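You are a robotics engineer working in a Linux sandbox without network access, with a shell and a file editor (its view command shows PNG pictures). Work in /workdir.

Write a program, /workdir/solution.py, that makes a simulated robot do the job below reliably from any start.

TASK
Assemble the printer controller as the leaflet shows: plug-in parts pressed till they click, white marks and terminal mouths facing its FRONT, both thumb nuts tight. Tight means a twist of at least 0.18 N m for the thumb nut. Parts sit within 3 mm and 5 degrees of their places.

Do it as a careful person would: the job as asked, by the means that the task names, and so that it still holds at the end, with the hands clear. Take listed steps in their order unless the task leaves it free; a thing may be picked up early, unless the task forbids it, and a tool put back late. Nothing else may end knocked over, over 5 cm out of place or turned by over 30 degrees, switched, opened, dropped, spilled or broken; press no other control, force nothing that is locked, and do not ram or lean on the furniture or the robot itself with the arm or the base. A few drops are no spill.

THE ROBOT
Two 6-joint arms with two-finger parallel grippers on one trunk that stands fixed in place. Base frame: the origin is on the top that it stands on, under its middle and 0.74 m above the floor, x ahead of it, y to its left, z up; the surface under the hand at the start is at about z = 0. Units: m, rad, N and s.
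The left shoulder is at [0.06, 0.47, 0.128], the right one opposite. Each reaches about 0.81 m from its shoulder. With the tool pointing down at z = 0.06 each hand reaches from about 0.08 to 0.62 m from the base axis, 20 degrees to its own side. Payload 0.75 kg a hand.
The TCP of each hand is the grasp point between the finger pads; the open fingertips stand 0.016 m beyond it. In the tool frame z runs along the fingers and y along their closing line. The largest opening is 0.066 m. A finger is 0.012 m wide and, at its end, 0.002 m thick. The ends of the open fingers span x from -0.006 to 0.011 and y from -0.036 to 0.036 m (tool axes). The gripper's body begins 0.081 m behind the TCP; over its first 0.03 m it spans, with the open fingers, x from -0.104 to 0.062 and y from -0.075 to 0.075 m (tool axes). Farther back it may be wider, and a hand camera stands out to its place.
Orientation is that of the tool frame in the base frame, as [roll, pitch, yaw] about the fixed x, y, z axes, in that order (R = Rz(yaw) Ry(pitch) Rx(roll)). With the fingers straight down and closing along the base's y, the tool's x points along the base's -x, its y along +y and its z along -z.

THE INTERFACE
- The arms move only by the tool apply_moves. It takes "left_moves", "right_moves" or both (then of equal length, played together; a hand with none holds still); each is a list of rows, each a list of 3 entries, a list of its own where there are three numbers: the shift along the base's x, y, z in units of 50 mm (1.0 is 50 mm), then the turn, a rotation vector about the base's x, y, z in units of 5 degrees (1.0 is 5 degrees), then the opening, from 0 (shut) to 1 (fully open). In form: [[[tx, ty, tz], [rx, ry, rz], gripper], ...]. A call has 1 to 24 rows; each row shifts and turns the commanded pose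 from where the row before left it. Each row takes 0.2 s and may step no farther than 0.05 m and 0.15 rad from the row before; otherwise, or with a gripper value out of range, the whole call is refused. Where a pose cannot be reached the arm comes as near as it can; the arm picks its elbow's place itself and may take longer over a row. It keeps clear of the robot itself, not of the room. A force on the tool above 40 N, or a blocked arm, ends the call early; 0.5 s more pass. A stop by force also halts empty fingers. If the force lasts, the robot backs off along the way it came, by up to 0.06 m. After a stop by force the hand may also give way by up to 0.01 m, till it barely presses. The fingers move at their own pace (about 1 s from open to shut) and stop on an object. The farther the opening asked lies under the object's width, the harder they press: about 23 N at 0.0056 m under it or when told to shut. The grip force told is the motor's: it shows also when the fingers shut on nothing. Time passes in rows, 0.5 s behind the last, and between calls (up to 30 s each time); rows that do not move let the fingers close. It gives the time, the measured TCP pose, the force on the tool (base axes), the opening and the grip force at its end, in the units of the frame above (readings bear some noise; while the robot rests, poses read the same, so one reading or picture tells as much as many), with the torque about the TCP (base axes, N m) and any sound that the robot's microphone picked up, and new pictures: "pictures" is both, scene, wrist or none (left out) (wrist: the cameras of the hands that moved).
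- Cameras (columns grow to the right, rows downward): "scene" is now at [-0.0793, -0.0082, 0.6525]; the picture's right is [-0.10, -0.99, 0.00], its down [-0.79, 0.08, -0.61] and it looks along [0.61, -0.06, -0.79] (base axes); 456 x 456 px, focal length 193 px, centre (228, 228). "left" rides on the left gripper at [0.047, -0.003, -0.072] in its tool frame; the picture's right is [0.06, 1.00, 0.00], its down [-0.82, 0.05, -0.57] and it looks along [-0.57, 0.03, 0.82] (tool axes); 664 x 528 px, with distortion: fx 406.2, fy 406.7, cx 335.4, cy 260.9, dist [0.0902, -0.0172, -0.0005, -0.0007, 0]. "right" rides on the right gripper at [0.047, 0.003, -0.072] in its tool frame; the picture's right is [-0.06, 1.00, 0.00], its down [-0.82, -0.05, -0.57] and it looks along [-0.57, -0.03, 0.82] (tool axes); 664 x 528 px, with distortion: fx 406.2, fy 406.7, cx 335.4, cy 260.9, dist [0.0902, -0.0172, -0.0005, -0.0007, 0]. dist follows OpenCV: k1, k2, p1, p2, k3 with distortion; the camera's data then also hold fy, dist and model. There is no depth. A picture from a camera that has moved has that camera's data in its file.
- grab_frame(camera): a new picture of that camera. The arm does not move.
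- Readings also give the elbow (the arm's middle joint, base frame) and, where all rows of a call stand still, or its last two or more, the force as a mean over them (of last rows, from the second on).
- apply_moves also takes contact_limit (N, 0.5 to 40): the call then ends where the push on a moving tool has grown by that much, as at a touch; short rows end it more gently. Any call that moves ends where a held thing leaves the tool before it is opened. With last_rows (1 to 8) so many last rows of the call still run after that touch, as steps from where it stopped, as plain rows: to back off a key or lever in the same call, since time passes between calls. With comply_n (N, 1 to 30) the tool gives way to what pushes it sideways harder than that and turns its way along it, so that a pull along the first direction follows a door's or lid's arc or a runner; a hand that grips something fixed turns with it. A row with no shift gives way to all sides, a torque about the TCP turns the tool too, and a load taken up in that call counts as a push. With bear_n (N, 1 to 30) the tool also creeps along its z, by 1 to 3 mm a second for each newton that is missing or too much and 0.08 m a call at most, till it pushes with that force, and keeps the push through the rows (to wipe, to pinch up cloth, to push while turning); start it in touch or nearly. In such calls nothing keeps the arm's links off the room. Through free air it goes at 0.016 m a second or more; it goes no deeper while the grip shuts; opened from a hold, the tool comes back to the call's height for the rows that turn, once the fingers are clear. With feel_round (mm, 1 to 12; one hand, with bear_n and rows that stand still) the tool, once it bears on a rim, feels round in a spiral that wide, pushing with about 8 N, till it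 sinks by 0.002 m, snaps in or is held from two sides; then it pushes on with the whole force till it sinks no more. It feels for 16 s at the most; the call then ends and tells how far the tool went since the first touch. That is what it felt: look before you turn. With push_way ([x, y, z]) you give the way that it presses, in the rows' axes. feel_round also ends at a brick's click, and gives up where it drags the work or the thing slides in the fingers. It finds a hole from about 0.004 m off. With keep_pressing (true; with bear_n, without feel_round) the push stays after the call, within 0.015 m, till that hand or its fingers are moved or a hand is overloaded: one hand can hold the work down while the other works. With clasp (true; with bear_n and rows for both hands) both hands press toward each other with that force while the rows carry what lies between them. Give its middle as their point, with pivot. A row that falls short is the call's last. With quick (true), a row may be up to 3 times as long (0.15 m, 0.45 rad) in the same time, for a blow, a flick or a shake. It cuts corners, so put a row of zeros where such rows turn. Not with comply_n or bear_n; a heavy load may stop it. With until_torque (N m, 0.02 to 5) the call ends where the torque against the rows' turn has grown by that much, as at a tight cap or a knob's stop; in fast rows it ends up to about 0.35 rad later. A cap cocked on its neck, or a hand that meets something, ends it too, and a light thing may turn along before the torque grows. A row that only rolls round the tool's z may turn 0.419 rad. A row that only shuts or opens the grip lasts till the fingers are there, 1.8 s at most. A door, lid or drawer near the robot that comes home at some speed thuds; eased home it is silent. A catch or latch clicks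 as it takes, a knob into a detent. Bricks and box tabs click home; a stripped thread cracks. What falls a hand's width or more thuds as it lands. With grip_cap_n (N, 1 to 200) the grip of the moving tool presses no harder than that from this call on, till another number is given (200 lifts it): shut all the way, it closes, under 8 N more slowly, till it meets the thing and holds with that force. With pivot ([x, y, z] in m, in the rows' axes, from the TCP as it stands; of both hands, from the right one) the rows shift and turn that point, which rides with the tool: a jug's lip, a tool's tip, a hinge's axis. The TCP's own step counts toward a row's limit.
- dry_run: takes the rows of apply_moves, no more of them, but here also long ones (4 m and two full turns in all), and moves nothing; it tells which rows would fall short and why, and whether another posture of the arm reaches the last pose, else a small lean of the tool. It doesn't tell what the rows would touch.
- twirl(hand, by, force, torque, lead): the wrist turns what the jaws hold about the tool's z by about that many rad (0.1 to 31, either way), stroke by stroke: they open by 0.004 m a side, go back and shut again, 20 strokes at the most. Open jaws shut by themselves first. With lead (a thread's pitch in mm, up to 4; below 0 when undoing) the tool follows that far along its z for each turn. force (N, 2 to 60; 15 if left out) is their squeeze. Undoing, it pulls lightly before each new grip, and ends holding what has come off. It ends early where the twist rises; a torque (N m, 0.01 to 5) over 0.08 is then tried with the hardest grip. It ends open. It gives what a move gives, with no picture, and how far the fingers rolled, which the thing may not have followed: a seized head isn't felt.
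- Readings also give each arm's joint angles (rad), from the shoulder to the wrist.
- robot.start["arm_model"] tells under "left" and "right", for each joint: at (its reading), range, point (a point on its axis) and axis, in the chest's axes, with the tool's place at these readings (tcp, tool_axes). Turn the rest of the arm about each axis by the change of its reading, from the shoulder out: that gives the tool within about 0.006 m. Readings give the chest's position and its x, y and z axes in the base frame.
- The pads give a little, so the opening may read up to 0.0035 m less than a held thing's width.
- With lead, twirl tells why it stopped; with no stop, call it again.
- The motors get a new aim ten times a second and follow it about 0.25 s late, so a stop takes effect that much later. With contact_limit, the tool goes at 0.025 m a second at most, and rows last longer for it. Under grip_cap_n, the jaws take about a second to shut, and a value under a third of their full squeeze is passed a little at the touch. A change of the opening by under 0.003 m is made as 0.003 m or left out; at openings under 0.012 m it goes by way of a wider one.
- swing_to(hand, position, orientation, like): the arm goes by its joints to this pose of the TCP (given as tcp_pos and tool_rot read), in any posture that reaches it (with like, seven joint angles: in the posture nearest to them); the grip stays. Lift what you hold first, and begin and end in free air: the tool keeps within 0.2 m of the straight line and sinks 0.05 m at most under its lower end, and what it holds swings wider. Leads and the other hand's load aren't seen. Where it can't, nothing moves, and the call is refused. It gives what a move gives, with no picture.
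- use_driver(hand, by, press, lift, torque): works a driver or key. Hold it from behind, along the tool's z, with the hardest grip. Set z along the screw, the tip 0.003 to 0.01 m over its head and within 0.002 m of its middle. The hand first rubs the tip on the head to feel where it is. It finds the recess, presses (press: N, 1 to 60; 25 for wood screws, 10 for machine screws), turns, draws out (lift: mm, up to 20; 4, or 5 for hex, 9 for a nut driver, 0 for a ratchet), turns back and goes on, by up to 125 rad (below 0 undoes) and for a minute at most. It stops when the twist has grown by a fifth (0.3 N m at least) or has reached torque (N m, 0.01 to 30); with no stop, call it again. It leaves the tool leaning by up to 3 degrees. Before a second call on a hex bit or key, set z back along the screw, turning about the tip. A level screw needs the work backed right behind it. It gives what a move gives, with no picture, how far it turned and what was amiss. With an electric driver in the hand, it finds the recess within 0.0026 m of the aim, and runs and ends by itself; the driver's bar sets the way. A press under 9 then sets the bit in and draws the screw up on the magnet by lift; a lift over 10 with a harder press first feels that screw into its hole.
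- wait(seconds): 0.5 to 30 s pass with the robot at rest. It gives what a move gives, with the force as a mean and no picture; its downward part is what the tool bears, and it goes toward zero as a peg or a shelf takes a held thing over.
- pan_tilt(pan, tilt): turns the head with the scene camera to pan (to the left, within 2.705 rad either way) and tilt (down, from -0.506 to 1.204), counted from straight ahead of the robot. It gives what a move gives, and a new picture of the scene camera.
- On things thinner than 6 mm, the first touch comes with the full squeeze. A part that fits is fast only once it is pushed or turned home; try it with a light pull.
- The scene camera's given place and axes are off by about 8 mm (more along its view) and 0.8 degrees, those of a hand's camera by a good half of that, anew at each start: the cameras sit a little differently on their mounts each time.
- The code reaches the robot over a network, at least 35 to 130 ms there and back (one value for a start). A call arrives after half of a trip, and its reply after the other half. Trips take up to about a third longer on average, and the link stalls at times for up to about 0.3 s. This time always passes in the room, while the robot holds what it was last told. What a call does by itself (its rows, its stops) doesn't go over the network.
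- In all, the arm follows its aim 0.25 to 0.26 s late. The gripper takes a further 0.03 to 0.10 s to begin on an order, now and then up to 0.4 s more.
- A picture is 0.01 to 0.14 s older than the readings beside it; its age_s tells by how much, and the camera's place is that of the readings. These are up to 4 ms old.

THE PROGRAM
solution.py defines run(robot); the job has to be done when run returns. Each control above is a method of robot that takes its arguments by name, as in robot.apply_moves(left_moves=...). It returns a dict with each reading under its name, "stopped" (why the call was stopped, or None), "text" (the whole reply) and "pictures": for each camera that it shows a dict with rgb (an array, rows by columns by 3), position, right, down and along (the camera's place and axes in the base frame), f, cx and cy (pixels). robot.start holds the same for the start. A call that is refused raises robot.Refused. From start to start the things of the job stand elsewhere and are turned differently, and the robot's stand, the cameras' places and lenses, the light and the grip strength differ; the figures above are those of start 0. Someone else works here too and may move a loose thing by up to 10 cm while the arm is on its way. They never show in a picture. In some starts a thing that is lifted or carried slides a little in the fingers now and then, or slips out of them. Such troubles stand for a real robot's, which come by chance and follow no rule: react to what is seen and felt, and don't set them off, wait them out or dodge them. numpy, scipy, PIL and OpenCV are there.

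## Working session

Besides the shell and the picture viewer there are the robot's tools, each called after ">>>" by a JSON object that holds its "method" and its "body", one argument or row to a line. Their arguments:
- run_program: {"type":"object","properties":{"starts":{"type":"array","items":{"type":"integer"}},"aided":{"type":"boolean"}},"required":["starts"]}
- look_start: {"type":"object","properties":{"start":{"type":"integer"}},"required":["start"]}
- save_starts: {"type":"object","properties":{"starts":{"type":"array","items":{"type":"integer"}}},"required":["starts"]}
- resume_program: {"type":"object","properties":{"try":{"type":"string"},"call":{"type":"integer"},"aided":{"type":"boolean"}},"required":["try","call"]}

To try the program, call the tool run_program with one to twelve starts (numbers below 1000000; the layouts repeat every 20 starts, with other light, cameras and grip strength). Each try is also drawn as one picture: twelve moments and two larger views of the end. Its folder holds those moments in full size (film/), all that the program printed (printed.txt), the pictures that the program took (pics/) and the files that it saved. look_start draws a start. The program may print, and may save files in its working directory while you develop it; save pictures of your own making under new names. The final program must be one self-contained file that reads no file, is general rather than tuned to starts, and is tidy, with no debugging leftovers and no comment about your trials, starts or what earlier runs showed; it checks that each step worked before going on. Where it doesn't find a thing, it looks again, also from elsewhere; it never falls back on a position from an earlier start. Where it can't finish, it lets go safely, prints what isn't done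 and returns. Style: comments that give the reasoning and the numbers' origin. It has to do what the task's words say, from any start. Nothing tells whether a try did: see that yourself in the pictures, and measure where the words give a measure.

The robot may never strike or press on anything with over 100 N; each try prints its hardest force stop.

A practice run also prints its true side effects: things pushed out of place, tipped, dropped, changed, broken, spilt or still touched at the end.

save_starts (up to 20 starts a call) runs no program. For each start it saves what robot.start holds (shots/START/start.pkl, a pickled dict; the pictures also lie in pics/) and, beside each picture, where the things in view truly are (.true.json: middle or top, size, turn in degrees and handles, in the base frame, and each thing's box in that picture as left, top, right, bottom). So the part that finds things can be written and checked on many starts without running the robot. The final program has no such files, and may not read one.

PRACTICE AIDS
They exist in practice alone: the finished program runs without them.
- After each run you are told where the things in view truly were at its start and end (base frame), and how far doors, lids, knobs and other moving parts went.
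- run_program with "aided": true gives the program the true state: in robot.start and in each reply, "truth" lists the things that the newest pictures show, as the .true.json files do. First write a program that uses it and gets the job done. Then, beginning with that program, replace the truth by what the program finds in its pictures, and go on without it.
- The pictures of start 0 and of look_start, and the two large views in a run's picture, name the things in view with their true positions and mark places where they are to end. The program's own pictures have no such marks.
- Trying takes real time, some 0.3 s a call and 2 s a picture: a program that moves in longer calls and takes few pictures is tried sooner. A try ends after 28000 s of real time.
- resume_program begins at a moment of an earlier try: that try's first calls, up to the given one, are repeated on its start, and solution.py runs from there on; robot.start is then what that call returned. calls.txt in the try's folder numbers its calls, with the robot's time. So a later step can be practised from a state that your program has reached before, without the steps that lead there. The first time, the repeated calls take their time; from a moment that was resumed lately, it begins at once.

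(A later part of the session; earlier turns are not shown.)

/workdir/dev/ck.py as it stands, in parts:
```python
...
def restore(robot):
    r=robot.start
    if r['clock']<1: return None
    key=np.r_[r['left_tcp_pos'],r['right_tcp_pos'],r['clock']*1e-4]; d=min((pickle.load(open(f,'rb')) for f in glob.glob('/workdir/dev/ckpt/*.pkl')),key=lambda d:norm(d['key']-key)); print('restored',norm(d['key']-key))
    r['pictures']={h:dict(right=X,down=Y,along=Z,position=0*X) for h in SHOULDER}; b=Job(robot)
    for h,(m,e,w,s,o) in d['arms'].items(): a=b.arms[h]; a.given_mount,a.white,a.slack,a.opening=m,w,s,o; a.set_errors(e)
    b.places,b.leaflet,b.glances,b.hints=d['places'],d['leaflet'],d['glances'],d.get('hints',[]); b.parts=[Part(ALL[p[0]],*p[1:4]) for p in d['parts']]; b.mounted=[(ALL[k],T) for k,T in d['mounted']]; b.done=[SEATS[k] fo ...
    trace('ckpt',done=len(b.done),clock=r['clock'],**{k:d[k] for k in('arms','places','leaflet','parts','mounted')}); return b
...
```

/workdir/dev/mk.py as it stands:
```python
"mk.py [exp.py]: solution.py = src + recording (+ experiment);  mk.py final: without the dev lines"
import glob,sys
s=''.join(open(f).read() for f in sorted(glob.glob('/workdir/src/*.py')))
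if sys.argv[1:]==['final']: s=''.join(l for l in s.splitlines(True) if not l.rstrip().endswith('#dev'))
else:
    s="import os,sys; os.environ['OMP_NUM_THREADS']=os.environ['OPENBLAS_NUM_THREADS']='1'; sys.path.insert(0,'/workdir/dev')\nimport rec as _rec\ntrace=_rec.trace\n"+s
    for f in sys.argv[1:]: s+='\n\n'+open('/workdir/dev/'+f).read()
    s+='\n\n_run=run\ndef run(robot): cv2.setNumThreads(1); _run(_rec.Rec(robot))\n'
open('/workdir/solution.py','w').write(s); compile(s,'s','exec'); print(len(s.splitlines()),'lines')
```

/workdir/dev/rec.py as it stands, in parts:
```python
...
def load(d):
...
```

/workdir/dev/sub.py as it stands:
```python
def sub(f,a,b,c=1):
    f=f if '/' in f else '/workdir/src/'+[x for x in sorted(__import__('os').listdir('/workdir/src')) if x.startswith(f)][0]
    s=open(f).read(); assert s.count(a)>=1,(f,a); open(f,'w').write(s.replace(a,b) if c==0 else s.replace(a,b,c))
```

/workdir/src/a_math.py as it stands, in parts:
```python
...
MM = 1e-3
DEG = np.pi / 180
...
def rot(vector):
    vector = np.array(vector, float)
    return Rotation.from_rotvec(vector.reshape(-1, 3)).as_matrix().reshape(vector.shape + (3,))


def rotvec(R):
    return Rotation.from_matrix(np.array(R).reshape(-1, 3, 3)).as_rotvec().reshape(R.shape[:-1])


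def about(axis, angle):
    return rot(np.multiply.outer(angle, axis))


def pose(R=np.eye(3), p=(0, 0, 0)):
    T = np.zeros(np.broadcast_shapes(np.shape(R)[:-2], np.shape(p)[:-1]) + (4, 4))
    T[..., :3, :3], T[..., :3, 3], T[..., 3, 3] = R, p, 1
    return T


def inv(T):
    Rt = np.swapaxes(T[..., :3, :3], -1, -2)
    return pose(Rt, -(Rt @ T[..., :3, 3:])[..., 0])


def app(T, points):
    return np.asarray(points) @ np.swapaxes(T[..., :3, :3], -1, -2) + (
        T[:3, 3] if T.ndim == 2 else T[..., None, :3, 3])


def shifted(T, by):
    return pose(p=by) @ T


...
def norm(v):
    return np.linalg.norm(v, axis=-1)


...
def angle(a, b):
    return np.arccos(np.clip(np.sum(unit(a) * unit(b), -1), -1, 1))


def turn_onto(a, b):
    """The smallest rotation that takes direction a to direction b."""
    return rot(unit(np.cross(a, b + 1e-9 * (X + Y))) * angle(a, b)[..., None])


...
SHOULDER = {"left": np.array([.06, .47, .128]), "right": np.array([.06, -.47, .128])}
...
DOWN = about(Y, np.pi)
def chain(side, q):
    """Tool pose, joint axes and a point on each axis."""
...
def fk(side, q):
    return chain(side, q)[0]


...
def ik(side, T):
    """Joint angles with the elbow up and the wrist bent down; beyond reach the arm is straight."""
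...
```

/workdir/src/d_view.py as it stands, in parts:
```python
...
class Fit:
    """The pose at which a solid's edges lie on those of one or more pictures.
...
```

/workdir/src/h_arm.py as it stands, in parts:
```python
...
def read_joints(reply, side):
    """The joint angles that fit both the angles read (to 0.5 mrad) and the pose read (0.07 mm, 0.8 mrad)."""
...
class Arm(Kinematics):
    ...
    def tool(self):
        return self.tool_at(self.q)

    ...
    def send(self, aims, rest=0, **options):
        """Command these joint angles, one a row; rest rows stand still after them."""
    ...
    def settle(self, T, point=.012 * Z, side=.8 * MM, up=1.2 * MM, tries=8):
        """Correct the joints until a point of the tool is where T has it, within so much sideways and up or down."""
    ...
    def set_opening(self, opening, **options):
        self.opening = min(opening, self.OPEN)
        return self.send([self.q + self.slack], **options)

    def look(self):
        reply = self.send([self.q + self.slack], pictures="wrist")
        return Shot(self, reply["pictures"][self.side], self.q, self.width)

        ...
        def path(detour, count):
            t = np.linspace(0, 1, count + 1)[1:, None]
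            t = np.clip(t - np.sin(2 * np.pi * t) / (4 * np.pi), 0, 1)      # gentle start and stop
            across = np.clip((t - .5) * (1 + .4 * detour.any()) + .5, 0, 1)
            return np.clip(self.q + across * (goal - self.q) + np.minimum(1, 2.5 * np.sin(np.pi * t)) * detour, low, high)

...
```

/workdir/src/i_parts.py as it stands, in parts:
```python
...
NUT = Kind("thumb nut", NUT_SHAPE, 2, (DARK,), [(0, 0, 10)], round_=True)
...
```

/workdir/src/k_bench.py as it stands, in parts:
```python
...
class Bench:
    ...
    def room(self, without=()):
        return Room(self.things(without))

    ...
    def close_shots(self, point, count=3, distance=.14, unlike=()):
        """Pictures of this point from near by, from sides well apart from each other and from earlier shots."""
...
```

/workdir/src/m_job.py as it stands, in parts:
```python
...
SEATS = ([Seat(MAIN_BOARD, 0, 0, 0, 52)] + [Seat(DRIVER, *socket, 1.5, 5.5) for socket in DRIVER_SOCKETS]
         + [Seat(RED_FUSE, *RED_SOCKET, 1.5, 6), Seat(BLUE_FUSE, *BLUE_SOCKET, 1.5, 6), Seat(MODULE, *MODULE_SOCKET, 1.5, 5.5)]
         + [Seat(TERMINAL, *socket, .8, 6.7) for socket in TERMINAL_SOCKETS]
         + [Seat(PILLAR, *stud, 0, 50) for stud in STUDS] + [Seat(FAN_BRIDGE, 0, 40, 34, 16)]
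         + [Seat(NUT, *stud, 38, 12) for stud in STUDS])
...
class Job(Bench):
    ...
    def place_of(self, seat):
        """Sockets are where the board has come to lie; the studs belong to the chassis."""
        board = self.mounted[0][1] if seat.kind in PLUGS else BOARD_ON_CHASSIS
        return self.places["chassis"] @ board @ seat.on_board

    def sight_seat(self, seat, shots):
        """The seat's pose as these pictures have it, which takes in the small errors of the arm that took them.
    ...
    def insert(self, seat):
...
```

```bash
cd /workdir && python dev/tv.py 022_start6 | grep -v " x \[\| at \[" | cut -c1-420 | head -120
```

```text
0 ckpt 3 515.4
0 seat 15 fan bridge
5 found [ -0.6  -0.3  -0.3 |  -0.2   0.7   0.1] a 0.87 n 1183 
5 move fan bridge left final cost 0.1 tilt 1 lean 7/7 w 40.0 gap 3.5 tip [-0.   -3.    6.36] y [-1.  0.  0.]
7 before [  0.2   0.0   0.2 |   0.2   0.4   0.3] a 0.73 n 400 
12 gripped 38.9 of 40.0 [ 0.06 -0.78  0.13]
15 held [ -1.3  -0.5   0.1 |  -0.2 -10.9   0.1] a 0.72 n 201 w 38.9
17 held [  1.6   0.6   2.0 |   0.3  13.2  -0.1] a 0.76 n 331 w 38.9
17 chassis [  0.0   0.2   0.3 |   0.0   0.0  -0.1] a 0.75 n 847 
17 chassis [ -0.2  -0.0   0.4 |  -0.0   0.0  -0.1] a 0.62 n 358 
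26 held [  0.0   0.0  -0.0 |   0.0   0.0  -0.0] a 0.83 n 305 w 38.9
26 chassis [ -0.2   0.2   0.1 |  -0.0   0.0  -0.0] a 0.62 n 1312 
26 chassis [ -0.1  -0.7   0.8 |  -0.0   0.1   0.1] a 0.60 n 907 
27 hover [  0.0  -0.0  17.4 |  -0.1   0.3  -0.2]  
28 lowered [ -0.9  -0.5  10.3 |  -0.3   0.4   0.0]  
28 borne [ -0.9  -0.5  10.3 |  -0.3   0.4   0.0]  
29 over [ -0.3  -0.4   3.7 |  -0.1   0.1  -0.1]  
30 down [ -0.3  -0.2  -0.5 |   0.4  -0.6  -0.2]  
37 chassis [  0.0   0.0  -0.4 |  -0.0  -0.0   0.0] a 0.72 n 4347 
37 chassis [ -0.5   0.2  -0.4 |  -0.0  -0.0  -0.0] a 0.68 n 2221 
37 result [  0.1   0.2   0.5 |  -0.0  -0.1  -0.1] a 0.86
38 ckpt 4 580.0
38 seat 16 thumb nut
46 stock 3 thumb nu 454,-242 t0 w0.96 a0.68 l0.3
46 move thumb nut right via cost 2.4 tilt 0 lean 0/0 w 25.7 gap 3.5 tip [-2.75  0.    3.  ] y [0. 1. 0.]
50 before [  0.0   0.1  -0.0 |  -0.0  -0.0   0.0] a 0.01 n 232 
50 trouble the thumb nut is not where it was
55 found [  0.3  -0.8  -0.3 |   0.1  -0.4   0.1] a 0.70 n 4982 
69 stock 5 motor dr 478,-183 t0 w0.87 a0.79 l0.2; motor dr 395,-314 t0 w1.04 a0.86 l0.6; motor dr 375,-361 t1 w0.96 a0.78 l0.4; motor dr 513,-260 t106 w0.37 a0.72 l0.3; blue fus 339,-225 t90 w0.89 a0.79 l0.3; thumb nu 441,-319 t0 w0.89 a0.74 l0.3; thumb nu 399,-184 t0 w0.54 a0.69 l0.3
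75 stock 3 thumb nu 441,-319 t0 w0.82 a0.60 l0.3
75 move thumb nut right via cost 2.5 tilt 0 lean 7/7 w 25.7 gap 3.5 tip [-5.13  0.    3.61] y [0. 1. 0.]
78 before [  0.0  -0.4   0.0 |  -0.1  -0.2   0.0] a 0.68 n 267 
82 gripped 24.8 of 25.7 [ 0.93 -0.07 -0.88]
85 held [ -0.1   0.2   0.2 |   0.1   0.5  -0.0] a 0.63 n 185 w 24.8
89 held [ -0.0   0.0   0.1 |   0.0  -0.0   0.0] a 0.60 n 185 w 24.8
100 stock 3 thumb nu 220,-1 t0 w0.59 a0.62 l0.3
100 move thumb nut left final cost 0.5 tilt 0 lean 0/0 w 25.7 gap 3.5 tip [-3.5  0.   6. ] y [0. 1. 0.]
105 before [ -0.2   0.7   0.1 |  -0.2  -0.4  -0.1] a 0.60 n 251 
115 gripped 24.8 of 25.7 [-0.31 -0.05 -0.52]
118 held [  0.2   0.2   0.3 |   0.1   1.5  -0.1] a 0.53 n 177 w 24.8
121 held [ -0.1  -0.1   0.1 |   0.0  -0.1  -0.0] a 0.63 n 164 w 24.8
121 chassis [ -0.6   0.8  -0.4 |  -0.1  -0.3  -0.1] a 0.69 n 1353 
121 chassis [  0.2   0.1   0.2 |   0.0   0.0  -0.1] a 0.66 n 910 
126 held [ -0.0  -0.1   0.0 |   0.0  -0.4  -0.0] a 0.60 n 166 w 24.8
126 chassis [ -0.0  -0.3  -0.0 |  -0.2  -0.1  -0.0] a 0.67 n 1221 
126 chassis [ -0.2   0.1   0.4 |  -0.0   0.0  -0.1] a 0.57 n 754 
134 hover [  0.3  -0.1  13.5 |  -0.1   0.1   0.0]  
135 lowered [  0.5   0.1  11.7 |   0.0  -0.0   0.0]  
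136 borne [  0.1   0.8   5.3 |   0.3  -0.3   0.1]  
137 twirled [  5.9  -0.4  -9.7 |   3.3   0.4 -137.2] the grip shut on nothing fingers rolled: 4.677 strokes: 5 stopped: the grip shut on nothing
145 chassis [ -0.2   0.7   0.0 |   0.1   0.2   0.0] a 0.66 n 3649 
145 chassis [ -0.5  -0.1   0.3 |  -0.1   0.0   0.0] a 0.67 n 2025 
145 result [ -0.6   0.3   4.9 |   1.5   0.7   0.4] a 0.71
145 move thumb nut left final cost 0.5 tilt 2 lean 2/0 w 25.7 gap 3.5 tip [-3.5  0.   6. ] y [0. 1. 0.]
147 before [ -0.0  -0.0  -0.3 |  -0.2   0.3   0.0] a 0.69 n 255 
155 gripped 24.8 of 25.7 [-0.69  0.04  0.2 ]
156 twirled [ -2.2   4.9  -5.0 |  -1.6   1.6 -137.8] the grip shut on nothing fingers rolled: 2.513 strokes: 4 stopped: the grip shut on nothing
164 chassis [ -0.5  -0.3  -0.3 |   0.1  -0.5   0.3] a 0.65 n 3388 
164 chassis [ -0.4   0.1  -0.1 |  -0.0  -0.0  -0.1] a 0.64 n 1918 
164 result [ -0.3   1.0   4.4 |   0.2   0.0   0.4] a 0.72
164 move thumb nut left final cost 0.5 tilt 1 lean 1/0 w 25.7 gap 3.5 tip [-3.5  0.   6. ] y [0. 1. 0.]
166 before [  0.0   0.1  -0.2 |  -0.1   0.2  -0.0] a 0.73 n 256 
172 gripped 24.8 of 25.7 [-0.06  0.54 -1.14]
173 twirled [  6.0  -2.3  -4.2 |  -0.3   1.5 -107.6]  fingers rolled: 6.475 strokes: 8
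180 chassis [ -0.0   0.2  -0.1 |   0.2  -0.7   0.0] a 0.65 n 3517 
180 chassis [ -0.4  -0.0   0.9 |  -0.0   0.1  -0.1] a 0.56 n 1842 
180 result [ -0.7   1.2   2.2 |   0.6   0.8   0.7] a 0.71
180 move thumb nut left final cost 0.5 tilt 2 lean 2/0 w 25.7 gap 3.5 tip [-3.5  0.   6. ] y [0. 1. 0.]
182 before [ -0.1  -0.0  -0.2 |   0.0   0.3  -0.1] a 0.71 n 251 
188 gripped 24.8 of 25.7 [-0.77 -0.26  0.28]
189 twirled [  3.2  -2.8  -4.9 |  -1.2   2.8 -117.9]  fingers rolled: 4.381 strokes: 5
197 chassis [ -0.4   0.4  -0.1 |   0.2  -0.6   0.1] a 0.69 n 3467 
197 chassis [ -0.3  -0.0   1.2 |  -0.1   0.1  -0.1] a 0.65 n 1446 
197 result [ -0.7   1.1   1.6 |   1.5   1.2   0.2] a 0.70
198 ckpt 5 1205.7
198 seat 17 thumb nut
206 stock 3 thumb nu 399,-184 t0 w1.00 a0.71 l0.2
206 move thumb nut right final cost 0.3 tilt 0 lean 0/0 w 25.7 gap 3.5 tip [-2.75  0.    3.  ] y [0. 1. 0.]
209 before [ -0.3   0.2  -0.0 |  -0.1   0.1  -0.1] a 0.72 n 247 
213 gripped 24.8 of 25.7 [-0.05  0.37 -0.72]
216 held [ -0.8   0.2  -0.5 |   0.1   0.6  -0.0] a 0.65 n 162 w 24.8
219 held [ -0.1  -0.0   0.0 |  -0.1   0.7   0.0] a 0.59 n 168 w 24.8
219 chassis [  0.3  -1.2  -0.5 |   0.1  -0.2   0.2] a 0.72 n 636 
219 chassis [  0.3   0.3   0.1 |   0.0   0.0   0.1] a 0.74 n 345 
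225 held [ -0.0  -0.0   0.0 |  -0.2   0.8   0.0] a 0.56 n 171 w 24.8
225 chassis [ -0.1   0.1  -0.6 |   0.1  -0.3   0.0] a 0.73 n 550 
225 chassis [  0.3   0.3   0.1 |   0.0   0.0   0.0] a 0.89 n 289 
233 hover [ -0.2   0.1  15.0 |  -0.3  -0.1   0.1]  
234 lowered [ -0.1   0.1   6.1 |   0.2  -0.2   0.1]  
235 borne [ -0.1   0.7   5.0 |   0.4  -0.0   0.0]  
236 twirled [  1.1   2.1   1.9 |  -0.5  -0.1  -9.2]  fingers rolled: 3.438 strokes: 4
238 twirled [  1.8   1.9  -0.1 |  -1.6  -0.6  -7.3]  fingers rolled: 3.229 strokes: 5
240 twirled [  2.7  -0.5  -2.4 |  -2.2   0.3  -5.9]  fingers rolled: 5.271 strokes: 4
247 chassis [  0.9  -0.2  -0.2 |   0.2   0.3  -0.2] a 0.66 n 1840 
247 chassis [ -0.3   0.4  -0.2 |   0.0  -0.0   0.0] a 0.76 n 1029 
247 result [ -0.2  -0.2   4.0 |  -0.0   0.2  -0.1] a 0.71
247 move thumb nut right final cost 0.3 tilt 1 lean 1/0 w 25.7 gap 3.5 tip [-2.75  0.    3.  ] y [0. 1. 0.]
250 before [ -0.2   0.1   0.2 |  -0.2  -0.3   0.1] a 0.60 n 262 
258 gripped 24.4 of 25.7 [-0.83  0.07  0.15]
259 twirled [ -0.5  -0.9   7.5 |  -0.6   0.5  -8.3]  fingers rolled: 8.447 strokes: 7
261 twirled [  0.3  -1.5  -4.3 |  -0.6   1.0  45.8] the grip shut on nothing fingers rolled: 6.283 strokes: 3 stopped: the grip shut on nothing
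269 chassis [  0.5   0.4  -0.3 |   0.1   0.2   0.0] a 0.61 n 1513 
269 chassis [ -0.5   0.1  -0.4 |   0.1  -0.0  -0.1] a 0.72 n 1006 
269 result [ -0.4   0.2   1.8 |   1.3  -0.6  -0.6] a 0.68
270 ckpt 6 1692.1
```

```bash
cd /workdir && cat > dev/s1.py <<'E'
from lib import *
L=load(sys.argv[1]); first=True
for r in L:
    if r['call']=='twirl':
        p=L[r['n']-1]; h=r['kw']['hand']
        if first: print(r['text'][:1800]); print([k for k in r]); first=False
        print(r['n'],r['kw'],'dt %.0f'%(r['clock']-p['clock']),'dp',(np.array(r[h+'_tcp_pos'])-p[h+'_tcp_pos'])/MM,'w',r[h+'_grip_width'],'F',r[h+'_wrist_force'],r[h+'_ft_torque'],'q6 %.2f->%.2f'%(p[h+'_joint angles'][-1],r[h+'_joint angles'][-1]))
        print('    ',' | '.join(l for l in r['text'].splitlines() if not l.startswith(('left','right','chest','head','clock','truth')))[:400])
E
python dev/s1.py 022_start6; ls runs/022_start6 runs/022_start6/film; cat runs/022_start6/*.txt | grep -v "apply_moves" | head -30
```

```text
clock: 884.1
left_tcp_pos: [0.3806, 0.0765, 0.0798]
left_tool_rot: [3.04, -0.038, -0.728]
left_wrist_force: [1.5, -1.0, 4.1]
left_mean force: [1.97, -0.6, 3.74]
left_ft_torque: [-0.36, 0.34, -0.12]
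left_grip_width: 0.053
left_grasp_force: 13.7
left_joint angles: [0.848, 0.546, 0.0, 1.278, 0.101, 1.267, -3.051]
left_elbow: [0.1969, 0.315, 0.353]
right_tcp_pos: [0.298, -0.4672, 0.258]
right_tool_rot: [-3.118, -0.019, -3.131]
right_wrist_force: [0.0, 0.3, 0.0]
right_mean force: [0.13, 0.32, 0.24]
right_ft_torque: [0.04, 0.01, 0.01]
right_grip_width: 0.0658
right_grasp_force: 0.1
right_joint angles: [0.031, -0.382, 0.0, 1.855, -0.024, 1.689, 0.017]
right_elbow: [0.003, -0.472, 0.4289]
chest position: [-0.0001, -0.0, 0.128]
chest axes: [[1.0, 0.0, 0.0], [0.0, 1.0, 0.0], [0.0, 0.0, 1.0]]
head pan, tilt: [0.002, 1.051]
fingers rolled: 4.677
strokes: 5
stopped: the grip shut on nothing
['stopped', 'text', 'clock', 'left_tcp_pos', 'left_tool_rot', 'left_wrist_force', 'left_mean force', 'left_ft_torque', 'left_grip_width', 'left_grasp_force', 'left_joint angles', 'left_elbow', 'right_tcp_pos', 'right_tool_rot', 'right_wrist_force', 'right_mean force', 'right_ft_torque', 'right_grip_width', 'right_grasp_force', 'right_joint angles', 'right_elbow', 'chest position', 'chest axes', 'head pan, tilt', 'fingers rolled', 'strokes', 'truth', 'pictures', 'call', 'kw', 'tag', 'real', 'cpu', 'n', 'dir']
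137 {'hand': 'left', 'by': 25, 'lead': 1, 'torque': 0.3} dt 74 dp [ -0.6  -6.1 -15. ] w 0.053 F [1.5, -1.0, 4.1] [-0.36, 0.34, -0.12] q6 -0.66->-3.05
     fingers rolled: 4.677 | strokes: 5 | stopped: the grip shut on nothing
156 {'hand': 'left', 'by': 25, 'lead': 1, 'torque': 0.3} dt 70 dp [ 5.4  0.1 -9.9] w 0.0345 F [-3.9, 7.4, 3.1] [-0.15, -0.14, 0.0] q6 -0.64->-3.05
     fingers rolled: 2.513 | strokes: 4 | stopped: the grip shut on nothing
173 {'hand': 'left', 'by': 25, 'lead': 1, 'torque': 0.3} dt 95 dp [-3.1 -6.9 -8.2] w 0.0657 F [-2.9, 3.2, 0.8] [0.25, 0.07, -0.07] q6 -0.64->-2.50
     fingers rolled: 6.475 | strokes: 8
189 {'hand': 'left', 'by': 25, 'lead': 1, 'torque': 0.3} dt 67 dp [-3.  -5.2 -8.4] w 0.066 F [3.5, -3.9, 4.2] [0.17, 0.11, 0.0] q6 -0.62->-2.67
     fingers rolled: 4.381 | strokes: 5
236 {'hand': 'right', 'by': 25, 'lead': 1, 'torque': 0.3} dt 77 dp [ 1.7 -1.1 -3.2] w 0.066 F [-2.1, -1.6, 0.8] [0.03, 0.04, 0.04] q6 2.47->2.62
     fingers rolled: 3.438 | strokes: 4
238 {'hand': 'right', 'by': 25, 'lead': 1, 'torque': 0.3} dt 86 dp [ 0.1 -0.5 -1.8] w 0.066 F [3.3, 4.1, 1.1] [-0.11, 0.19, -0.01] q6 2.62->2.58
     fingers rolled: 3.229 | strokes: 5
240 {'hand': 'right', 'by': 25, 'lead': 1, 'torque': 0.3} dt 71 dp [-2.2 -1.1 -2.5] w 0.066 F [3.0, 3.9, 0.7] [0.06, 0.09, -0.01] q6 2.58->2.55
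     fingers rolled: 5.271 | strokes: 4
259 {'hand': 'right', 'by': 25, 'lead': 1, 'torque': 0.3} dt 60 dp [-0.5  0.2  4.4] w 0.0585 F [-1.6, -2.1, 0.1] [0.02, 0.1, -0.01] q6 -1.73->2.60
     fingers rolled: 8.447 | strokes: 7
261 {'hand': 'right', 'by': 25, 'lead': 1, 'torque': 0.3} dt 77 dp [ -0.6  -0.9 -11.9] w 0.044 F [1.2, 3.2, 4.9] [0.26, -0.21, -0.05] q6 2.60->1.65
     fingers rolled: 6.283 | strokes: 3 | stopped: the grip shut on nothing
runs/022_start6:
calls.txt
film
film.png
pics
printed.txt
rec.pkl
solution.py
trace.pkl

runs/022_start6/film:
00_228s.png
01_272s.png
02_319s.png
03_378s.png
04_450s.png
05_530s.png
06_656s.png
07_768s.png
08_982s.png
09_1256s.png
10_1513s.png
11_1696s.png
3 8.3 s pan_tilt
4 9.4 s wait
5 9.5 s grab_frame
98 237.6 s wait
138 316.1 s wait
198 421.9 s wait
241 515.4 s wait
279 580.0 s wait
378 884.1 s twirl
397 981.7 s twirl
414 1102.5 s twirl
430 1192.5 s twirl
439 1205.7 s wait
477 1350.2 s twirl
479 1436.4 s twirl
481 1508.0 s twirl
500 1600.0 s twirl
502 1678.0 s twirl
511 1692.1 s wait
restored 0.00038729833462075277
thumb nut: the thumb nut is not where it was
```

View /workdir/runs/022_start6/film.png

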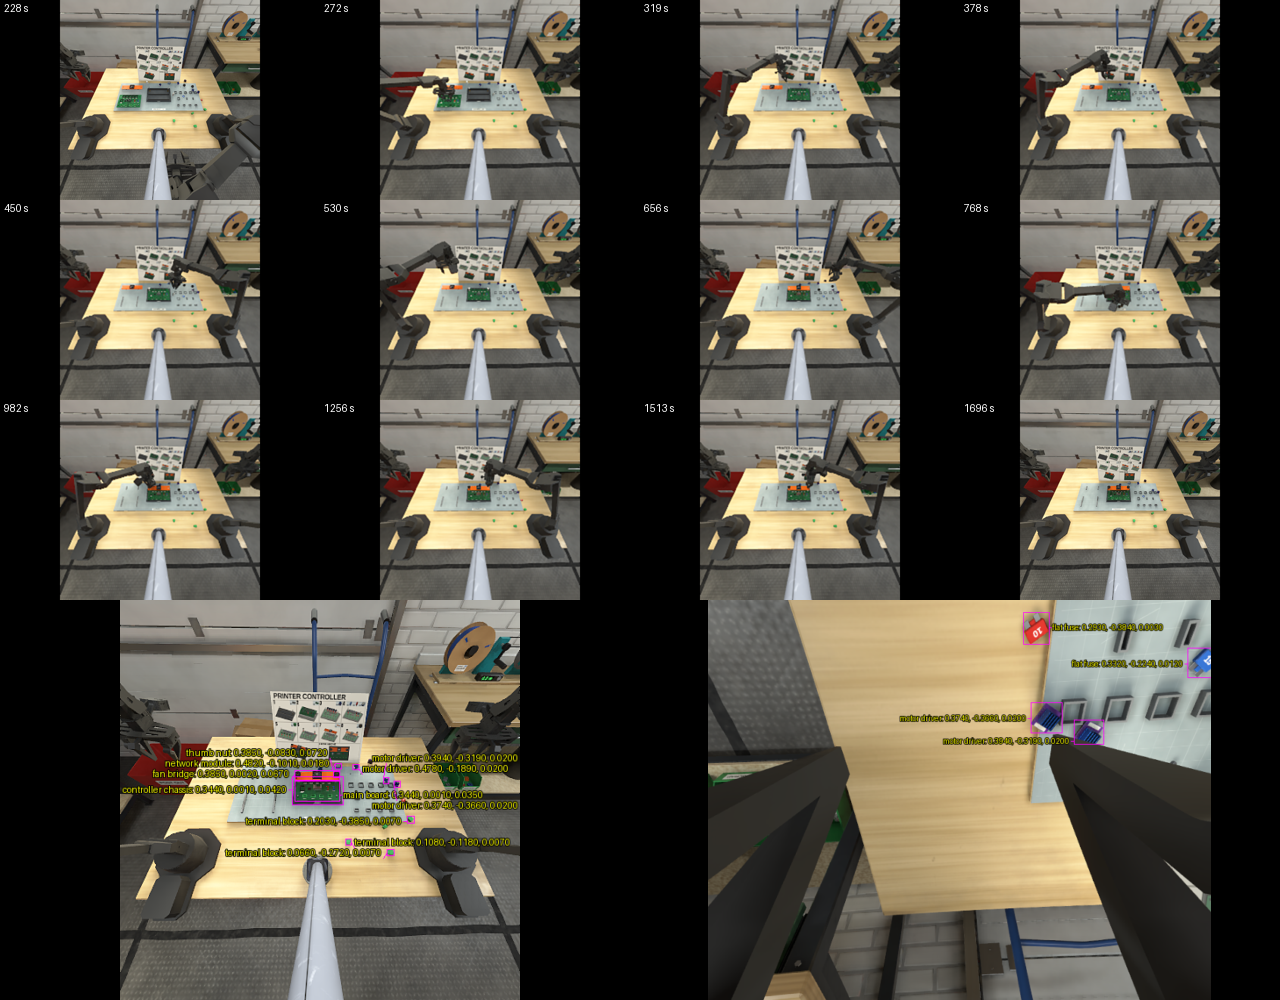

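```bash
cd /workdir && python - <<'E'
import sys; sys.path.insert(0,'dev')
from sub import sub
sub('h_arm','''            parts = int(max(norm(gap[:3]) / .048, norm(gap[3:]) / .145)) + 1
''','''            only_roll = norm(gap[:3]) < 1e-6 and angle(T[:3, 2], poses[-1][:3, 2]) < 1e-6
            parts = int(max(norm(gap[:3]) / .048, norm(gap[3:]) / (.4 if only_roll else .145))) + 1
''')
sub('h_arm','''    def withdraw(self, room):''','''    def roll(self, by, pace=.35, **options):
        """Turn the last joint alone, pace rad to a row; whether that was stopped."""
        turns = np.linspace(0, by, int(abs(by) / pace) + 2)[1:]
        return self.send(self.q + self.slack + turns[:, None] * np.eye(6)[5], 1, **options)["stopped"]

    def withdraw(self, room):''')
E
cat > dev/x5.py <<'E'
def run(robot):
    robot.start['clock']=580.
    import re
    d=pickle.load(open([f for f in glob.glob('/workdir/dev/ckpt/*_5800.pkl')][0],'rb')); r=robot.start
    _g=glob.glob; glob.glob=lambda p:_g('/workdir/dev/ckpt/*_5800.pkl'); b=restore(robot)
    arm=b.left; arm.slack=np.zeros(6); arm.opening=0; place=b.place_of(SEATS[16])
    def st(what):
        r=arm.reply; o=app(inv(place),app(arm.tool,.016*Z))/MM
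        print(what,'t%.0f'%r['clock'],'tip',np.round(o,1),'lean %.1f'%(angle(arm.tool[:3,2],-Z)/DEG),'q6 %.2f'%arm.q[5],'w %.1f'%(arm.width/MM),'F',r['left_wrist_force'],'M',r['left_ft_torque'],r['stopped'] or '',*[l for l in r['text'].splitlines() if l.startswith('heard')])
    def nut():
        s=arm.look(); f=max((Fit(NUT.solid,[s],shifted(place,h*MM*Z),(4,3,2),(.0007,.0007,.003,.02,.02,.02)) for h in (0,2.5,5)),key=lambda f:f.merit); print('  nut',np.round((inv(place)@f.T)[:3,3]/MM,1),'%.2f'%f.agreed,f.count)
    st('start'); axis=app(arm.tool,.016*Z)
    try:
        stop=arm.roll(2.9-arm.q[5],.2,until_torque=.25,bear_n=4,push_way=[0,0,-1]); arm.slack=np.zeros(6); st('first')
        for k in range(9):
            arm.set_opening(.032); st('open'); 
            arm.roll(-2.9-arm.q[5]); st('back')
            T=pose(turn_onto(arm.tool[:3,2],-Z)@arm.tool[:3,:3],place[:3,3]+(.016+.0055)*Z)
            arm.settle(T,side=.8*MM,tries=4); st('settled'); nut()
            arm.set_opening(0); st('shut')
            for j in range(1 if k<3 else 3):
                stop=arm.roll(5.75 if k<3 else 5.75/3,.25 if k<3 else .1,until_torque=.25); st('turn')
                if stop: break
            if stop: break
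        arm.send([arm.q+arm.slack]*3); st('rest')
        for tq in (.25,.3):
            arm.roll(.5,.04,until_torque=tq); st('again')
        arm.set_opening(.04); st('open'); nut()
        arm.withdraw(b.room()); shots=b.close_shots(place[:3,3],2); b.sight_seat(SEATS[16],shots); print(place[:3,3],b.place_of(SEATS[16])[:3,3])
    except Exception: print(traceback.format_exc()[-700:])
E
python dev/mk.py ck.py x5.py; sed -n 375,378p runs/022_start6/calls.txt; ls dev/ckpt | grep 5800
```

```text
2237 lines
375 806.9 s apply_moves
376 808.5 s apply_moves
377 810.2 s apply_moves
378 884.1 s twirl
5899_5800.pkl
```

>>> {"method": "resume_program", "body": {
  "try": "022_start6",
  "call": 377,
  "aided": true
}}

```text
start 6: the program ran to its end; ended at 1034 s after 101 calls; force stops 0; side effects: none; picture: runs/023_start6/film.png
truly, at the start (base frame, m): controller chassis middle [0.345, 0.0, 0.042], turned -90.0 degrees; main board middle [0.278, 0.25, 0.031], turned -90.0 degrees; bridge pillar middle [0.479, 0.113, 0.026], turned -99.0 degrees; bridge pillar middle [0.342, -0.13, 0.026], turned 153.0 degrees; fan bridge middle [0.425, 0.25, 0.027], turned -90.0 degrees; motor driver middle [0.478, -0.189, 0.02], turned -155.0 degrees; motor driver middle [0.458, -0.012, 0.02], turned -126.0 degrees; motor driver middle [0.521, -0.27, 0.01], turned 156.0 degrees; motor driver middle [0.394, -0.319, 0.02], turned -118.0 degrees; motor driver middle [0.374, -0.367, 0.02], turned 56.0 degrees; network module middle [0.482, -0.101, 0.018], turned 165.0 degrees; flat fuse middle [0.292, -0.382, 0.006], turned -108.0 degrees; flat fuse middle [0.332, -0.224, 0.012], turned -36.0 degrees; terminal block middle [0.108, -0.118, 0.007], turned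 92.0 degrees; terminal block middle [0.066, -0.272, 0.007], turned 0.0 degrees; terminal block middle [0.203, -0.385, 0.007], turned -58.0 degrees
truly, at the end (base frame, m): controller chassis middle [0.356, -0.022, 0.042], turned -98.0 degrees; main board middle [0.356, -0.022, 0.035], turned -98.0 degrees; bridge pillar middle [0.408, 0.055, 0.042], turned 97.0 degrees; fan bridge middle [0.396, -0.027, 0.067], turned -99.0 degrees; motor driver middle [0.478, -0.189, 0.02], turned -155.0 degrees; motor driver middle [0.458, -0.012, 0.02], turned -126.0 degrees; motor driver middle [0.521, -0.27, 0.01], turned 156.0 degrees; motor driver middle [0.394, -0.319, 0.02], turned -118.0 degrees; motor driver middle [0.374, -0.366, 0.02], turned 57.0 degrees; network module middle [0.482, -0.101, 0.018], turned 165.0 degrees; flat fuse middle [0.292, -0.383, 0.006], turned -110.0 degrees; flat fuse middle [0.332, -0.224, 0.012], turned -36.0 degrees; terminal block middle [0.108, -0.118, 0.007], turned 92.0 degrees; terminal block middle [0.066, -0.272, 0.007], turned 0.0 degrees; terminal block middle [0.168, -0.273, 0.011], turned -59.0 degrees; terminal block middle [0.203, -0.385, 0.007], turned -58.0 degrees
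.3 15.2] lean 3.8 q6 0.92 w 0.0 F [1.8, -1.5, 0.8] M [0.05, 0.16, 0.0] 
turn t967 tip [ 1.2 -0.9  6.8] lean 1.5 q6 2.84 w 0.0 F [4.5, -5.8, -3.2] M [-0.16, -0.12, 0.02] 
open t968 tip [ 1.  -0.8  7.2] lean 1.6 q6 2.84 w 32.0 F [5.6, -6.2, -2.8] M [-0.11, 0.03, 0.0] 
back t972 tip [ 0.5 -0.3  5.9] lean 0.8 q6 -2.88 w 32.0 F [9.2, -9.1, -0.5] M [-0.03, 0.07, 0.01] 
settled t972 tip [ 0.5 -0.3  5.9] lean 0.8 q6 -2.88 w 32.0 F [9.2, -9.1, -0.5] M [-0.03, 0.07, 0.01] 
  nut [-0.   0.   5.3] 0.01 228
shut t974 tip [ 0.3 -0.4  6.2] lean 0.7 q6 -2.88 w 0.0 F [7.6, -9.8, -0.4] M [0.0, 0.15, -0.05] 
turn t979 tip [-0.9 -3.  15.9] lean 3.2 q6 -0.96 w 0.0 F [-8.4, 9.6, -2.4] M [-0.26, -0.08, 0.02] 
turn t984 tip [-0.4  0.3 14.7] lean 4.0 q6 0.92 w 0.0 F [-0.4, 0.1, 0.1] M [-0.09, 0.05, 0.01] 
turn t989 tip [ 0.9 -0.8  6.3] lean 1.5 q6 2.85 w 0.0 F [7.8, -9.0, -1.0] M [0.07, -0.01, -0.02] 
open t990 tip [ 0.9 -0.8  6.5] lean 1.5 q6 2.85 w 32.0 F [5.4, -5.5, -2.2] M [-0.09, 0.06, 0.01] 
back t994 tip [ 0.9 -0.2  5.8] lean 0.7 q6 -2.88 w 32.0 F [8.9, -10.3, -1.0] M [0.06, 0.18, -0.03] 
settled t998 tip [ 0.8 -0.1  6.8] lean 0.6 q6 -2.88 w 32.0 F [4.8, -7.1, -2.3] M [-0.07, -0.03, 0.01] 
  nut [ 0.   0.  -0.2] 0.00 228
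shut t1000 tip [ 0.8 -0.2  7.3] lean 0.6 q6 -2.88 w 0.0 F [7.2, -7.9, 0.0] M [0.08, 0.2, 0.04] 
turn t1005 tip [-1.3 -1.9 16.3] lean 3.0 q6 -0.96 w 0.0 F [-7.4, 6.4, -0.6] M [-0.06, -0.01, 0.04] 
turn t1010 tip [-1.3  2.8 16.6] lean 3.4 q6 0.93 w 0.0 F [5.1, -4.8, 3.5] M [0.1, 0.21, 0.03] 
turn t1014 tip [0.5 0.5 7.2] lean 1.5 q6 2.85 w 0.0 F [10.4, -12.8, 0.4] M [0.25, 0.07, 0.0] 
rest t1016 tip [0.4 0.6 7.3] lean 1.4 q6 2.85 w 0.0 F [10.9, -11.4, -0.2] M [0.24, 0.05, -0.02] 
again t1019 tip [ 4.2 -3.8  7.8] lean 2.3 q6 3.05 w 0.0 F [6.4, -6.9, -2.0] M [0.03, 0.14, 0.08] 
again t1022 tip [ 13.7 -13.2   9.4] lean 5.1 q6 3.05 w 0.0 F [7.1, -7.8, -2.2] M [-0.2, -0.02, 0.04] 
open t1024 tip [ 13.4 -12.9   9.6] lean 5.3 q6 3.05 w 40.0 F [7.5, -10.5, -1.2] M [-0.08, 0.1, 0.09] 
  nut [ 0. -0.  5.] 0.00 125
Traceback (most recent call last):
  File "solution.py", line 2232, in run
    arm.withdraw(b.room()); shots=b.close_shots(place[:3,3],2); b.sight_seat(SEATS[16],shots); print(place[:3,3],b.place_of(SEATS[16])[:3,3])
                                                                ~~~~~~~~~~~~^^^^^^^^^^^^^^^^^
  File "solution.py", line 1809, in sight_seat
    raise Trouble("the chassis is not where it was")
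<run_path>.Trouble: the chassis is not where it was
```

```bash
cd /workdir && head -34 runs/023_start6/printed.txt | cut -c1-200
```

```text
restored 0.13596341419661392
start t580 tip [-0.7 -0.5  9.6] lean 1.7 q6 0.66 w 24.3 F [1.7, -2.3, 6.2] M [0.22, 0.13, -0.02] 
first t814 tip [ 0.  -0.1  8.6] lean 1.9 q6 2.91 w 24.3 F [-5.8, 6.3, 7.6] M [-0.01, -0.18, 0.02] 
open t815 tip [-0.8 -1.5  1.7] lean 1.3 q6 2.91 w 32.3 F [0.6, -1.3, 2.2] M [0.04, 0.09, 0.01] 
back t819 tip [-17.5   8.9  -2.2] lean 1.0 q6 -2.88 w 31.8 F [-4.0, 12.9, 1.8] M [0.09, 0.09, -0.15] 
settled t823 tip [10.5 -8.4  5.6] lean 1.4 q6 -2.91 w 32.7 F [-5.9, 10.0, -1.8] M [0.17, 0.03, 0.08] 
  nut [0.1 0.  1.8] 0.06 173
shut t825 tip [ 5.  -1.7  5.7] lean 1.2 q6 -2.91 w 0.0 F [0.2, 7.9, 0.9] M [0.09, 0.02, 0.06] 
turn t832 tip [ 21.  -14.8   2. ] lean 1.4 q6 2.83 w 0.0 F [6.8, -10.3, 0.9] M [0.17, 0.09, 0.0] 
open t833 tip [ 20.9 -14.8   2. ] lean 1.3 q6 2.83 w 32.0 F [6.8, -9.2, 0.0] M [0.13, 0.01, -0.04] 
back t837 tip [ 31.9 -27.1   4.2] lean 2.6 q6 -2.88 w 31.4 F [6.6, -14.9, 2.7] M [0.12, 0.18, -0.14] 
settled t841 tip [-3.3  2.3  4.6] lean 0.7 q6 -2.84 w 32.0 F [0.1, 0.4, -2.1] M [-0.07, -0.24, 0.01] 
  nut [ 0.  -0.   0.3] 0.02 192
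shut t843 tip [-3.   2.3  4.7] lean 0.7 q6 -2.84 w 0.0 F [5.5, -7.2, 1.1] M [0.29, 0.07, -0.05] 
turn t849 tip [-2.3  2.1 -0.1] lean 1.6 q6 2.90 w 0.0 F [10.5, -12.1, -0.4] M [0.18, 0.16, -0.02] 
open t850 tip [-5.3  5.   0. ] lean 1.8 q6 2.90 w 31.9 F [10.2, -10.5, 0.0] M [0.07, 0.01, -0.02] 
back t854 tip [-2.7  3.1  5.1] lean 0.6 q6 -2.88 w 32.0 F [7.7, -8.3, 1.4] M [0.12, 0.25, -0.06] 
settled t857 tip [ 0.1 -0.8  4.4] lean 0.6 q6 -2.89 w 32.0 F [2.5, -1.6, -2.6] M [-0.08, 0.01, 0.02] 
  nut [ 0. -0. -0.] 0.01 227
shut t859 tip [ 0.2 -0.7  4.7] lean 0.5 q6 -2.89 w 0.0 F [4.5, -4.9, -0.8] M [0.02, 0.14, 0.06] 
turn t865 tip [ 2.2 -1.   3.2] lean 0.9 q6 2.85 w 0.0 F [9.7, -13.0, 0.7] M [0.24, 0.09, -0.02] 
open t866 tip [ 2.1 -1.1  3.4] lean 0.9 q6 2.85 w 32.0 F [9.5, -10.8, -0.4] M [0.0, 0.09, 0.02] 
back t871 tip [ 1.6 -0.4  5. ] lean 0.6 q6 -2.88 w 32.0 F [8.8, -7.6, -0.2] M [0.06, 0.17, -0.03] 
settled t874 tip [ 0.1 -0.8  4.6] lean 0.8 q6 -2.89 w 32.0 F [0.9, -0.7, -3.4] M [0.09, 0.22, 0.03] 
  nut [-0.   0.   5.2] 0.01 227
shut t876 tip [1.2 0.1 5.3] lean 0.5 q6 -2.89 w 0.0 F [4.7, -5.3, -2.2] M [0.14, 0.23, -0.02] 
turn t880 tip [ 0.8 -0.3 15.8] lean 2.9 q6 -0.95 w 0.0 F [-7.2, 7.8, -1.3] M [-0.02, 0.01, 0.02] 
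turn t885 tip [-0.   2.8 16.8] lean 3.1 q6 0.93 w 0.0 F [-1.1, 1.3, 0.9] M [0.08, 0.25, 0.02] 
turn t890 tip [2.  2.  6.9] lean 1.2 q6 2.85 w 0.0 F [9.0, -10.2, -0.7] M [0.17, 0.19, 0.02] 
open t891 tip [1.9 2.  7.2] lean 1.2 q6 2.85 w 32.0 F [9.1, -10.0, -0.4] M [0.06, 0.18, 0.01] 
back t895 tip [ 1.5  3.3 10.3] lean 0.1 q6 -2.88 w 32.0 F [5.2, -5.9, -0.2] M [0.07, 0.22, 0.0] 
settled t899 tip [-0.6 -1.   4.7] lean 0.8 q6 -2.89 w 32.0 F [3.5, -4.0, 2.1] M [0.12, 0.24, 0.0] 
  nut [ 0.   0.  -0.3] 0.01 228
shut t901 tip [-1.1 -1.5  4.5] lean 1.0 q6 -2.89 w 0.0 F [-3.7, 4.0, 0.2] M [-0.11, -0.02, 0.03] 
```

```bash
cd /workdir && cat > dev/s2.py <<'E'
from lib import *
L=load('019_start6')[:99]+load('021_start6')[1:]+load('022_start6')[1:137]
for h in SHOULDER:
    C=pose(DOWN,np.array(L[0][h+'_tcp_pos'])+.005*Z); out=[]
    for r in L[1:]:
        mv=r['kw'].get(h+'_moves') if r['call']=='apply_moves' else None
        if not mv: continue
        for t,w,g in mv: C=pose(rot(np.array(w)*5*DEG)@C[:3,:3],C[:3,3]+np.array(t)*.05)
        q=read_joints(r,h); T=fk(h,q); a=about(Z,q[0])
        d=rotvec(C[:3,:3]@T[:3,:3].T)@a; p=(C[:3,3]-T[:3,3])@a
        out.append(np.r_[r['clock'],d/MM,p/MM,(ik(h,C)-q)/MM,norm((T[:3,3]-SHOULDER[h])[:2]),'bear_n' in r['kw']])
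    out=np.array(out); print(h,len(out))
    for c in np.array_split(out,12): print('t %4.0f'%c[0,0],'rot',c[:,1:4].mean(0).round(0),c[:,1:4].std(0).round(0),'pos',c[:,4:7].mean(0).round(0),c[:,4:7].std(0).round(0),'q',c[:,7:13].mean(0).round(0),'out %.2f'%c[:,13].mean(),'bears',c[:,14].sum())
E
python dev/s2.py
```

```text
left 187
t    5 rot [  3. -16.   3.] [ 3. 11.  4.] pos [ 1. -0.  1.] [2. 1. 4.] q [ -3.  -6.   5.   3. -15.  -9.] out 0.34 bears 0.0
t   46 rot [  0. -15.   6.] [3. 9. 4.] pos [ 2. -1. -1.] [2. 1. 3.] q [ -3.  -1.   6.  -1. -20.  -8.] out 0.33 bears 0.0
t  277 rot [ -0. -27.   6.] [ 2. 13.  3.] pos [ 3.  0. 12.] [2. 1. 8.] q [ -0. -14. -15.   0.   2.  -6.] out 0.49 bears 2.0
t  303 rot [ -1. -32.   5.] [ 4. 10.  5.] pos [ 3.  0. 35.] [1. 1. 7.] q [   0.   -1. -117.   -3.   83.  -16.] out 0.55 bears 0.0
t  343 rot [  1. -31.   8.] [ 3. 12.  2.] pos [ 3. -1. 32.] [2. 1. 7.] q [ -2. -28. -56.   2.  50. -18.] out 0.55 bears 0.0
t  368 rot [ -1. -35.   4.] [ 3. 14.  3.] pos [ 3. -1. 35.] [2. 1. 7.] q [ -2. -31. -63.  -0.  58. -11.] out 0.51 bears 0.0
t  394 rot [ -5. -19.   5.] [ 2. 13.  2.] pos [ 2. -1. 35.] [ 2.  1. 11.] q [  0. -27. -73.  -3.  80. -12.] out 0.50 bears 2.0
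t  420 rot [  1. -20.   4.] [ 4. 11.  5.] pos [ 2. -0. 42.] [2. 1. 6.] q [ -2. -43. -85.   3. 107.  -8.] out 0.41 bears 0.0
t  545 rot [  0. -37.   2.] [ 1. 10.  2.] pos [ 3. -1. 52.] [1. 1. 5.] q [  -1.   -8. -163.   -0.  134.   -1.] out 0.55 bears 0.0
t  566 rot [  1. -36.   3.] [ 3. 13.  5.] pos [ 1. -1. 65.] [3. 1. 8.] q [  -2.   -2. -215.   -3.  177.    3.] out 0.51 bears 1.0
t  771 rot [  2. -28.   4.] [ 2. 16.  4.] pos [ 3. -0. 62.] [2. 1. 7.] q [  -2.  -57. -115.    6.  143.  -17.] out 0.50 bears 0.0
t  795 rot [  3. -28.   5.] [ 1. 12.  2.] pos [ 3. -1. 63.] [1. 1. 5.] q [  -3.  -38. -147.    6.  156.  -23.] out 0.50 bears 1.0
right 182
t    7 rot [  1. -21.  -2.] [ 4. 10.  5.] pos [1. 1. 9.] [2. 1. 5.] q [  2. -13. -10.   0.   3.   3.] out 0.38 bears 0.0
t   91 rot [ -3. -16.  -2.] [3. 4. 5.] pos [ 3. -0.  5.] [1. 1. 1.] q [  2.  -6. -13.  -3.   4.   4.] out 0.26 bears 0.0
t  139 rot [  2. -26.  -6.] [ 4. 14.  5.] pos [ 1.  1. 14.] [1. 1. 8.] q [  1. -20.  -9.   1.   1.   7.] out 0.49 bears 0.0
t  168 rot [  1. -26.  -3.] [ 2. 12.  3.] pos [ 1.  1. 13.] [1. 1. 7.] q [  1. -16.  -9.  -1.   0.   4.] out 0.56 bears 0.0
t  202 rot [ -4. -13.  -6.] [4. 9. 2.] pos [-1. -0.  5.] [1. 1. 3.] q [  1. -11.  -2.  -2.   3.   7.] out 0.35 bears 0.0
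t  249 rot [  1. -20.  -5.] [ 3. 10.  4.] pos [1. 1. 7.] [1. 1. 4.] q [  0. -16.   2.   2.  -5.   4.] out 0.43 bears 0.0
t  470 rot [ -0. -33.  -7.] [ 3. 12.  3.] pos [ 2.  1. 15.] [1. 1. 6.] q [  2. -29.  -1.  -0.  -2.   8.] out 0.49 bears 0.0
t  493 rot [ -1. -18.  -5.] [ 3. 13.  4.] pos [ 0.  1. 21.] [1. 1. 8.] q [  2. -26. -28.  -2.  37.   7.] out 0.48 bears 2.0
t  599 rot [ -1. -23.  -3.] [ 3. 11.  4.] pos [-0.  1. 25.] [1. 1. 4.] q [  2. -24. -48.  -1.  48.  -1.] out 0.49 bears 0.0
t  640 rot [  2. -25.  -4.] [ 6. 11.  2.] pos [-2.  1. 26.] [2. 1. 4.] q [  1. -48. -23.   0.  44.   6.] out 0.43 bears 0.0
t  687 rot [  2. -22.  -4.] [ 2. 12.  4.] pos [-0.  1. 23.] [2. 1. 5.] q [  1. -46. -17.   3.  41.   3.] out 0.41 bears 0.0
t  725 rot [ -0. -24.  -6.] [ 3. 12.  5.] pos [-0.  2. 27.] [2. 2. 7.] q [  4. -40. -27.  -1.  41.  15.] out 0.47 bears 0.0
```

```bash
cd /workdir && cat > dev/s3.py <<'E'
from lib import *
runs=[load('019_start6')[:99]+load('021_start6')[1:]+load('022_start6')[1:137],load('019_start2')[:96],load('019_start4')[:95],load('018_start4'),load('017_start5')]
A=[];B=[]
for L in runs:
  for h in SHOULDER:
    C=pose(DOWN,np.array(L[0][h+'_tcp_pos'])+.005*Z); last=read_joints(L[0],h); sg=np.zeros(6); pure=True; a0=[]
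    for r in L[1:]:
        mv=r['kw'].get(h+'_moves') if r['call']=='apply_moves' else None
        if not mv or 'refused' in r: continue
        if r['stopped']: break
        for t,w,g in mv: C=pose(rot(np.array(w)*5*DEG)@C[:3,:3],C[:3,3]+np.array(t)*.05)
        q=read_joints(r,h); T,ax,pts=chain(h,q); a=about(Z,q[0]); pure&='bear_n' not in r['kw']
        sg=np.where(abs(q-last)>.004,np.sign(q-last),sg*.8); moved_=abs(q-last).max()>.05; last=q
        if not moved_ or not r['kw'][h+'_moves'][-1][0]==[0,0,0]: continue
        d=rotvec(C[:3,:3]@T[:3,:3].T)@a; xe,xw,xt=((np.array([pts[2],pts[3],T[:3,3]])-SHOULDER[h])@a)[:,0]
        A.append([xe,xw-xe,xt-xw,sg[1],sg[2],sg[4],1]); B.append(np.r_[d[1],(ik(h,C)-q),pure*(q[2]>.9)]/MM)
A,B=np.array(A),np.array(B); print(len(A))
for name,k,m in(('pitch',0,slice(None)),('j2',2,B[:,7]>0),('j3',3,B[:,7]>0),('j5',5,B[:,7]>0)):
    x=np.linalg.lstsq(A[m],B[m,k],rcond=None)[0]; print(name,x.round(1),'res %.1f'%np.std(A[m]@x-B[m,k]),len(A[m]))
E
python dev/s3.py
```

```text
266
pitch [-97.4  67.3 -66.4  14.1   2.9   1.2 -23.9] res 46.3 266
j2 [ -107.5 -1246.9  -157.2     9.1    -5.4    -5.5   383.4] res 75.6 151
j3 [ -24.9 -184.1 -101.5   -5.2   16.8    5.2   44.5] res 41.5 151
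j5 [  62.3 1436.2  192.6    6.2   -5.4    3.4 -443.2] res 62.5 151
```

```bash
cd /workdir && python - <<'E'
s=open('dev/s3.py').read()
s=s.replace("A,B=np.array(A)","    print(L[0]['dir'][-10:],h,L[0][h+'_tool_rot'],len(A),np.round([b[0] for b in B[n0:]][:12]))\nA,B=np.array(A)").replace("a0=[]","n0=len(A)")
open('dev/s3.py','w').write(s)
E
python dev/s3.py
```

```text
019_start6 left [3.124, -0.009, 3.136] 56 [-17.   5.  -8. -13. -16. -26. -33. -15. -22. -16.  -5. -23.]
019_start6 right [-3.133, -0.01, -3.14] 134 [-17.  -9. -19. -15. -39. -19. -34. -14. -15. -20. -18. -19.]
019_start2 left [3.127, -0.009, 3.138] 144 [-13.   2.  -8. -18. -30. -18. -23. -21. -26.  -8.]
019_start2 right [-3.135, -0.012, -3.14] 176 [-13.  -5. -17. -12. -19. -42. -18. -26. -30. -15.  -5.  -7.]
019_start4 left [3.128, -0.01, 3.136] 186 [-17.   3. -17. -10. -12. -28. -34. -24. -13.  -9.]
019_start4 right [-3.135, -0.013, -3.136] 218 [-18.  -7. -12. -13. -21. -13. -22. -20. -28. -48. -48. -45.]
018_start4 left [3.128, -0.01, 3.136] 228 [-17.   3. -15. -10. -13. -25. -34. -23. -19.  -8.]
018_start4 right [-3.135, -0.013, -3.136] 241 [-18.  -8.  -3. -14. -20. -12. -20. -16. -28. -48. -50. -44.]
017_start5 left [3.14, -0.016, 3.141] 242 [-14.]
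017_start5 right [-3.136, -0.012, -3.14] 266 [-28. -47. -30. -10. -18. -46. -40. -46. -42. -40. -14. -38.]
266
pitch [-97.4  67.3 -66.4  14.1   2.9   1.2 -23.9] res 46.3 266
j2 [ -107.5 -1246.9  -157.2     9.1    -5.4    -5.5   383.4] res 75.6 151
j3 [ -24.9 -184.1 -101.5   -5.2   16.8    5.2   44.5] res 41.5 151
j5 [  62.3 1436.2  192.6    6.2   -5.4    3.4 -443.2] res 62.5 151
```

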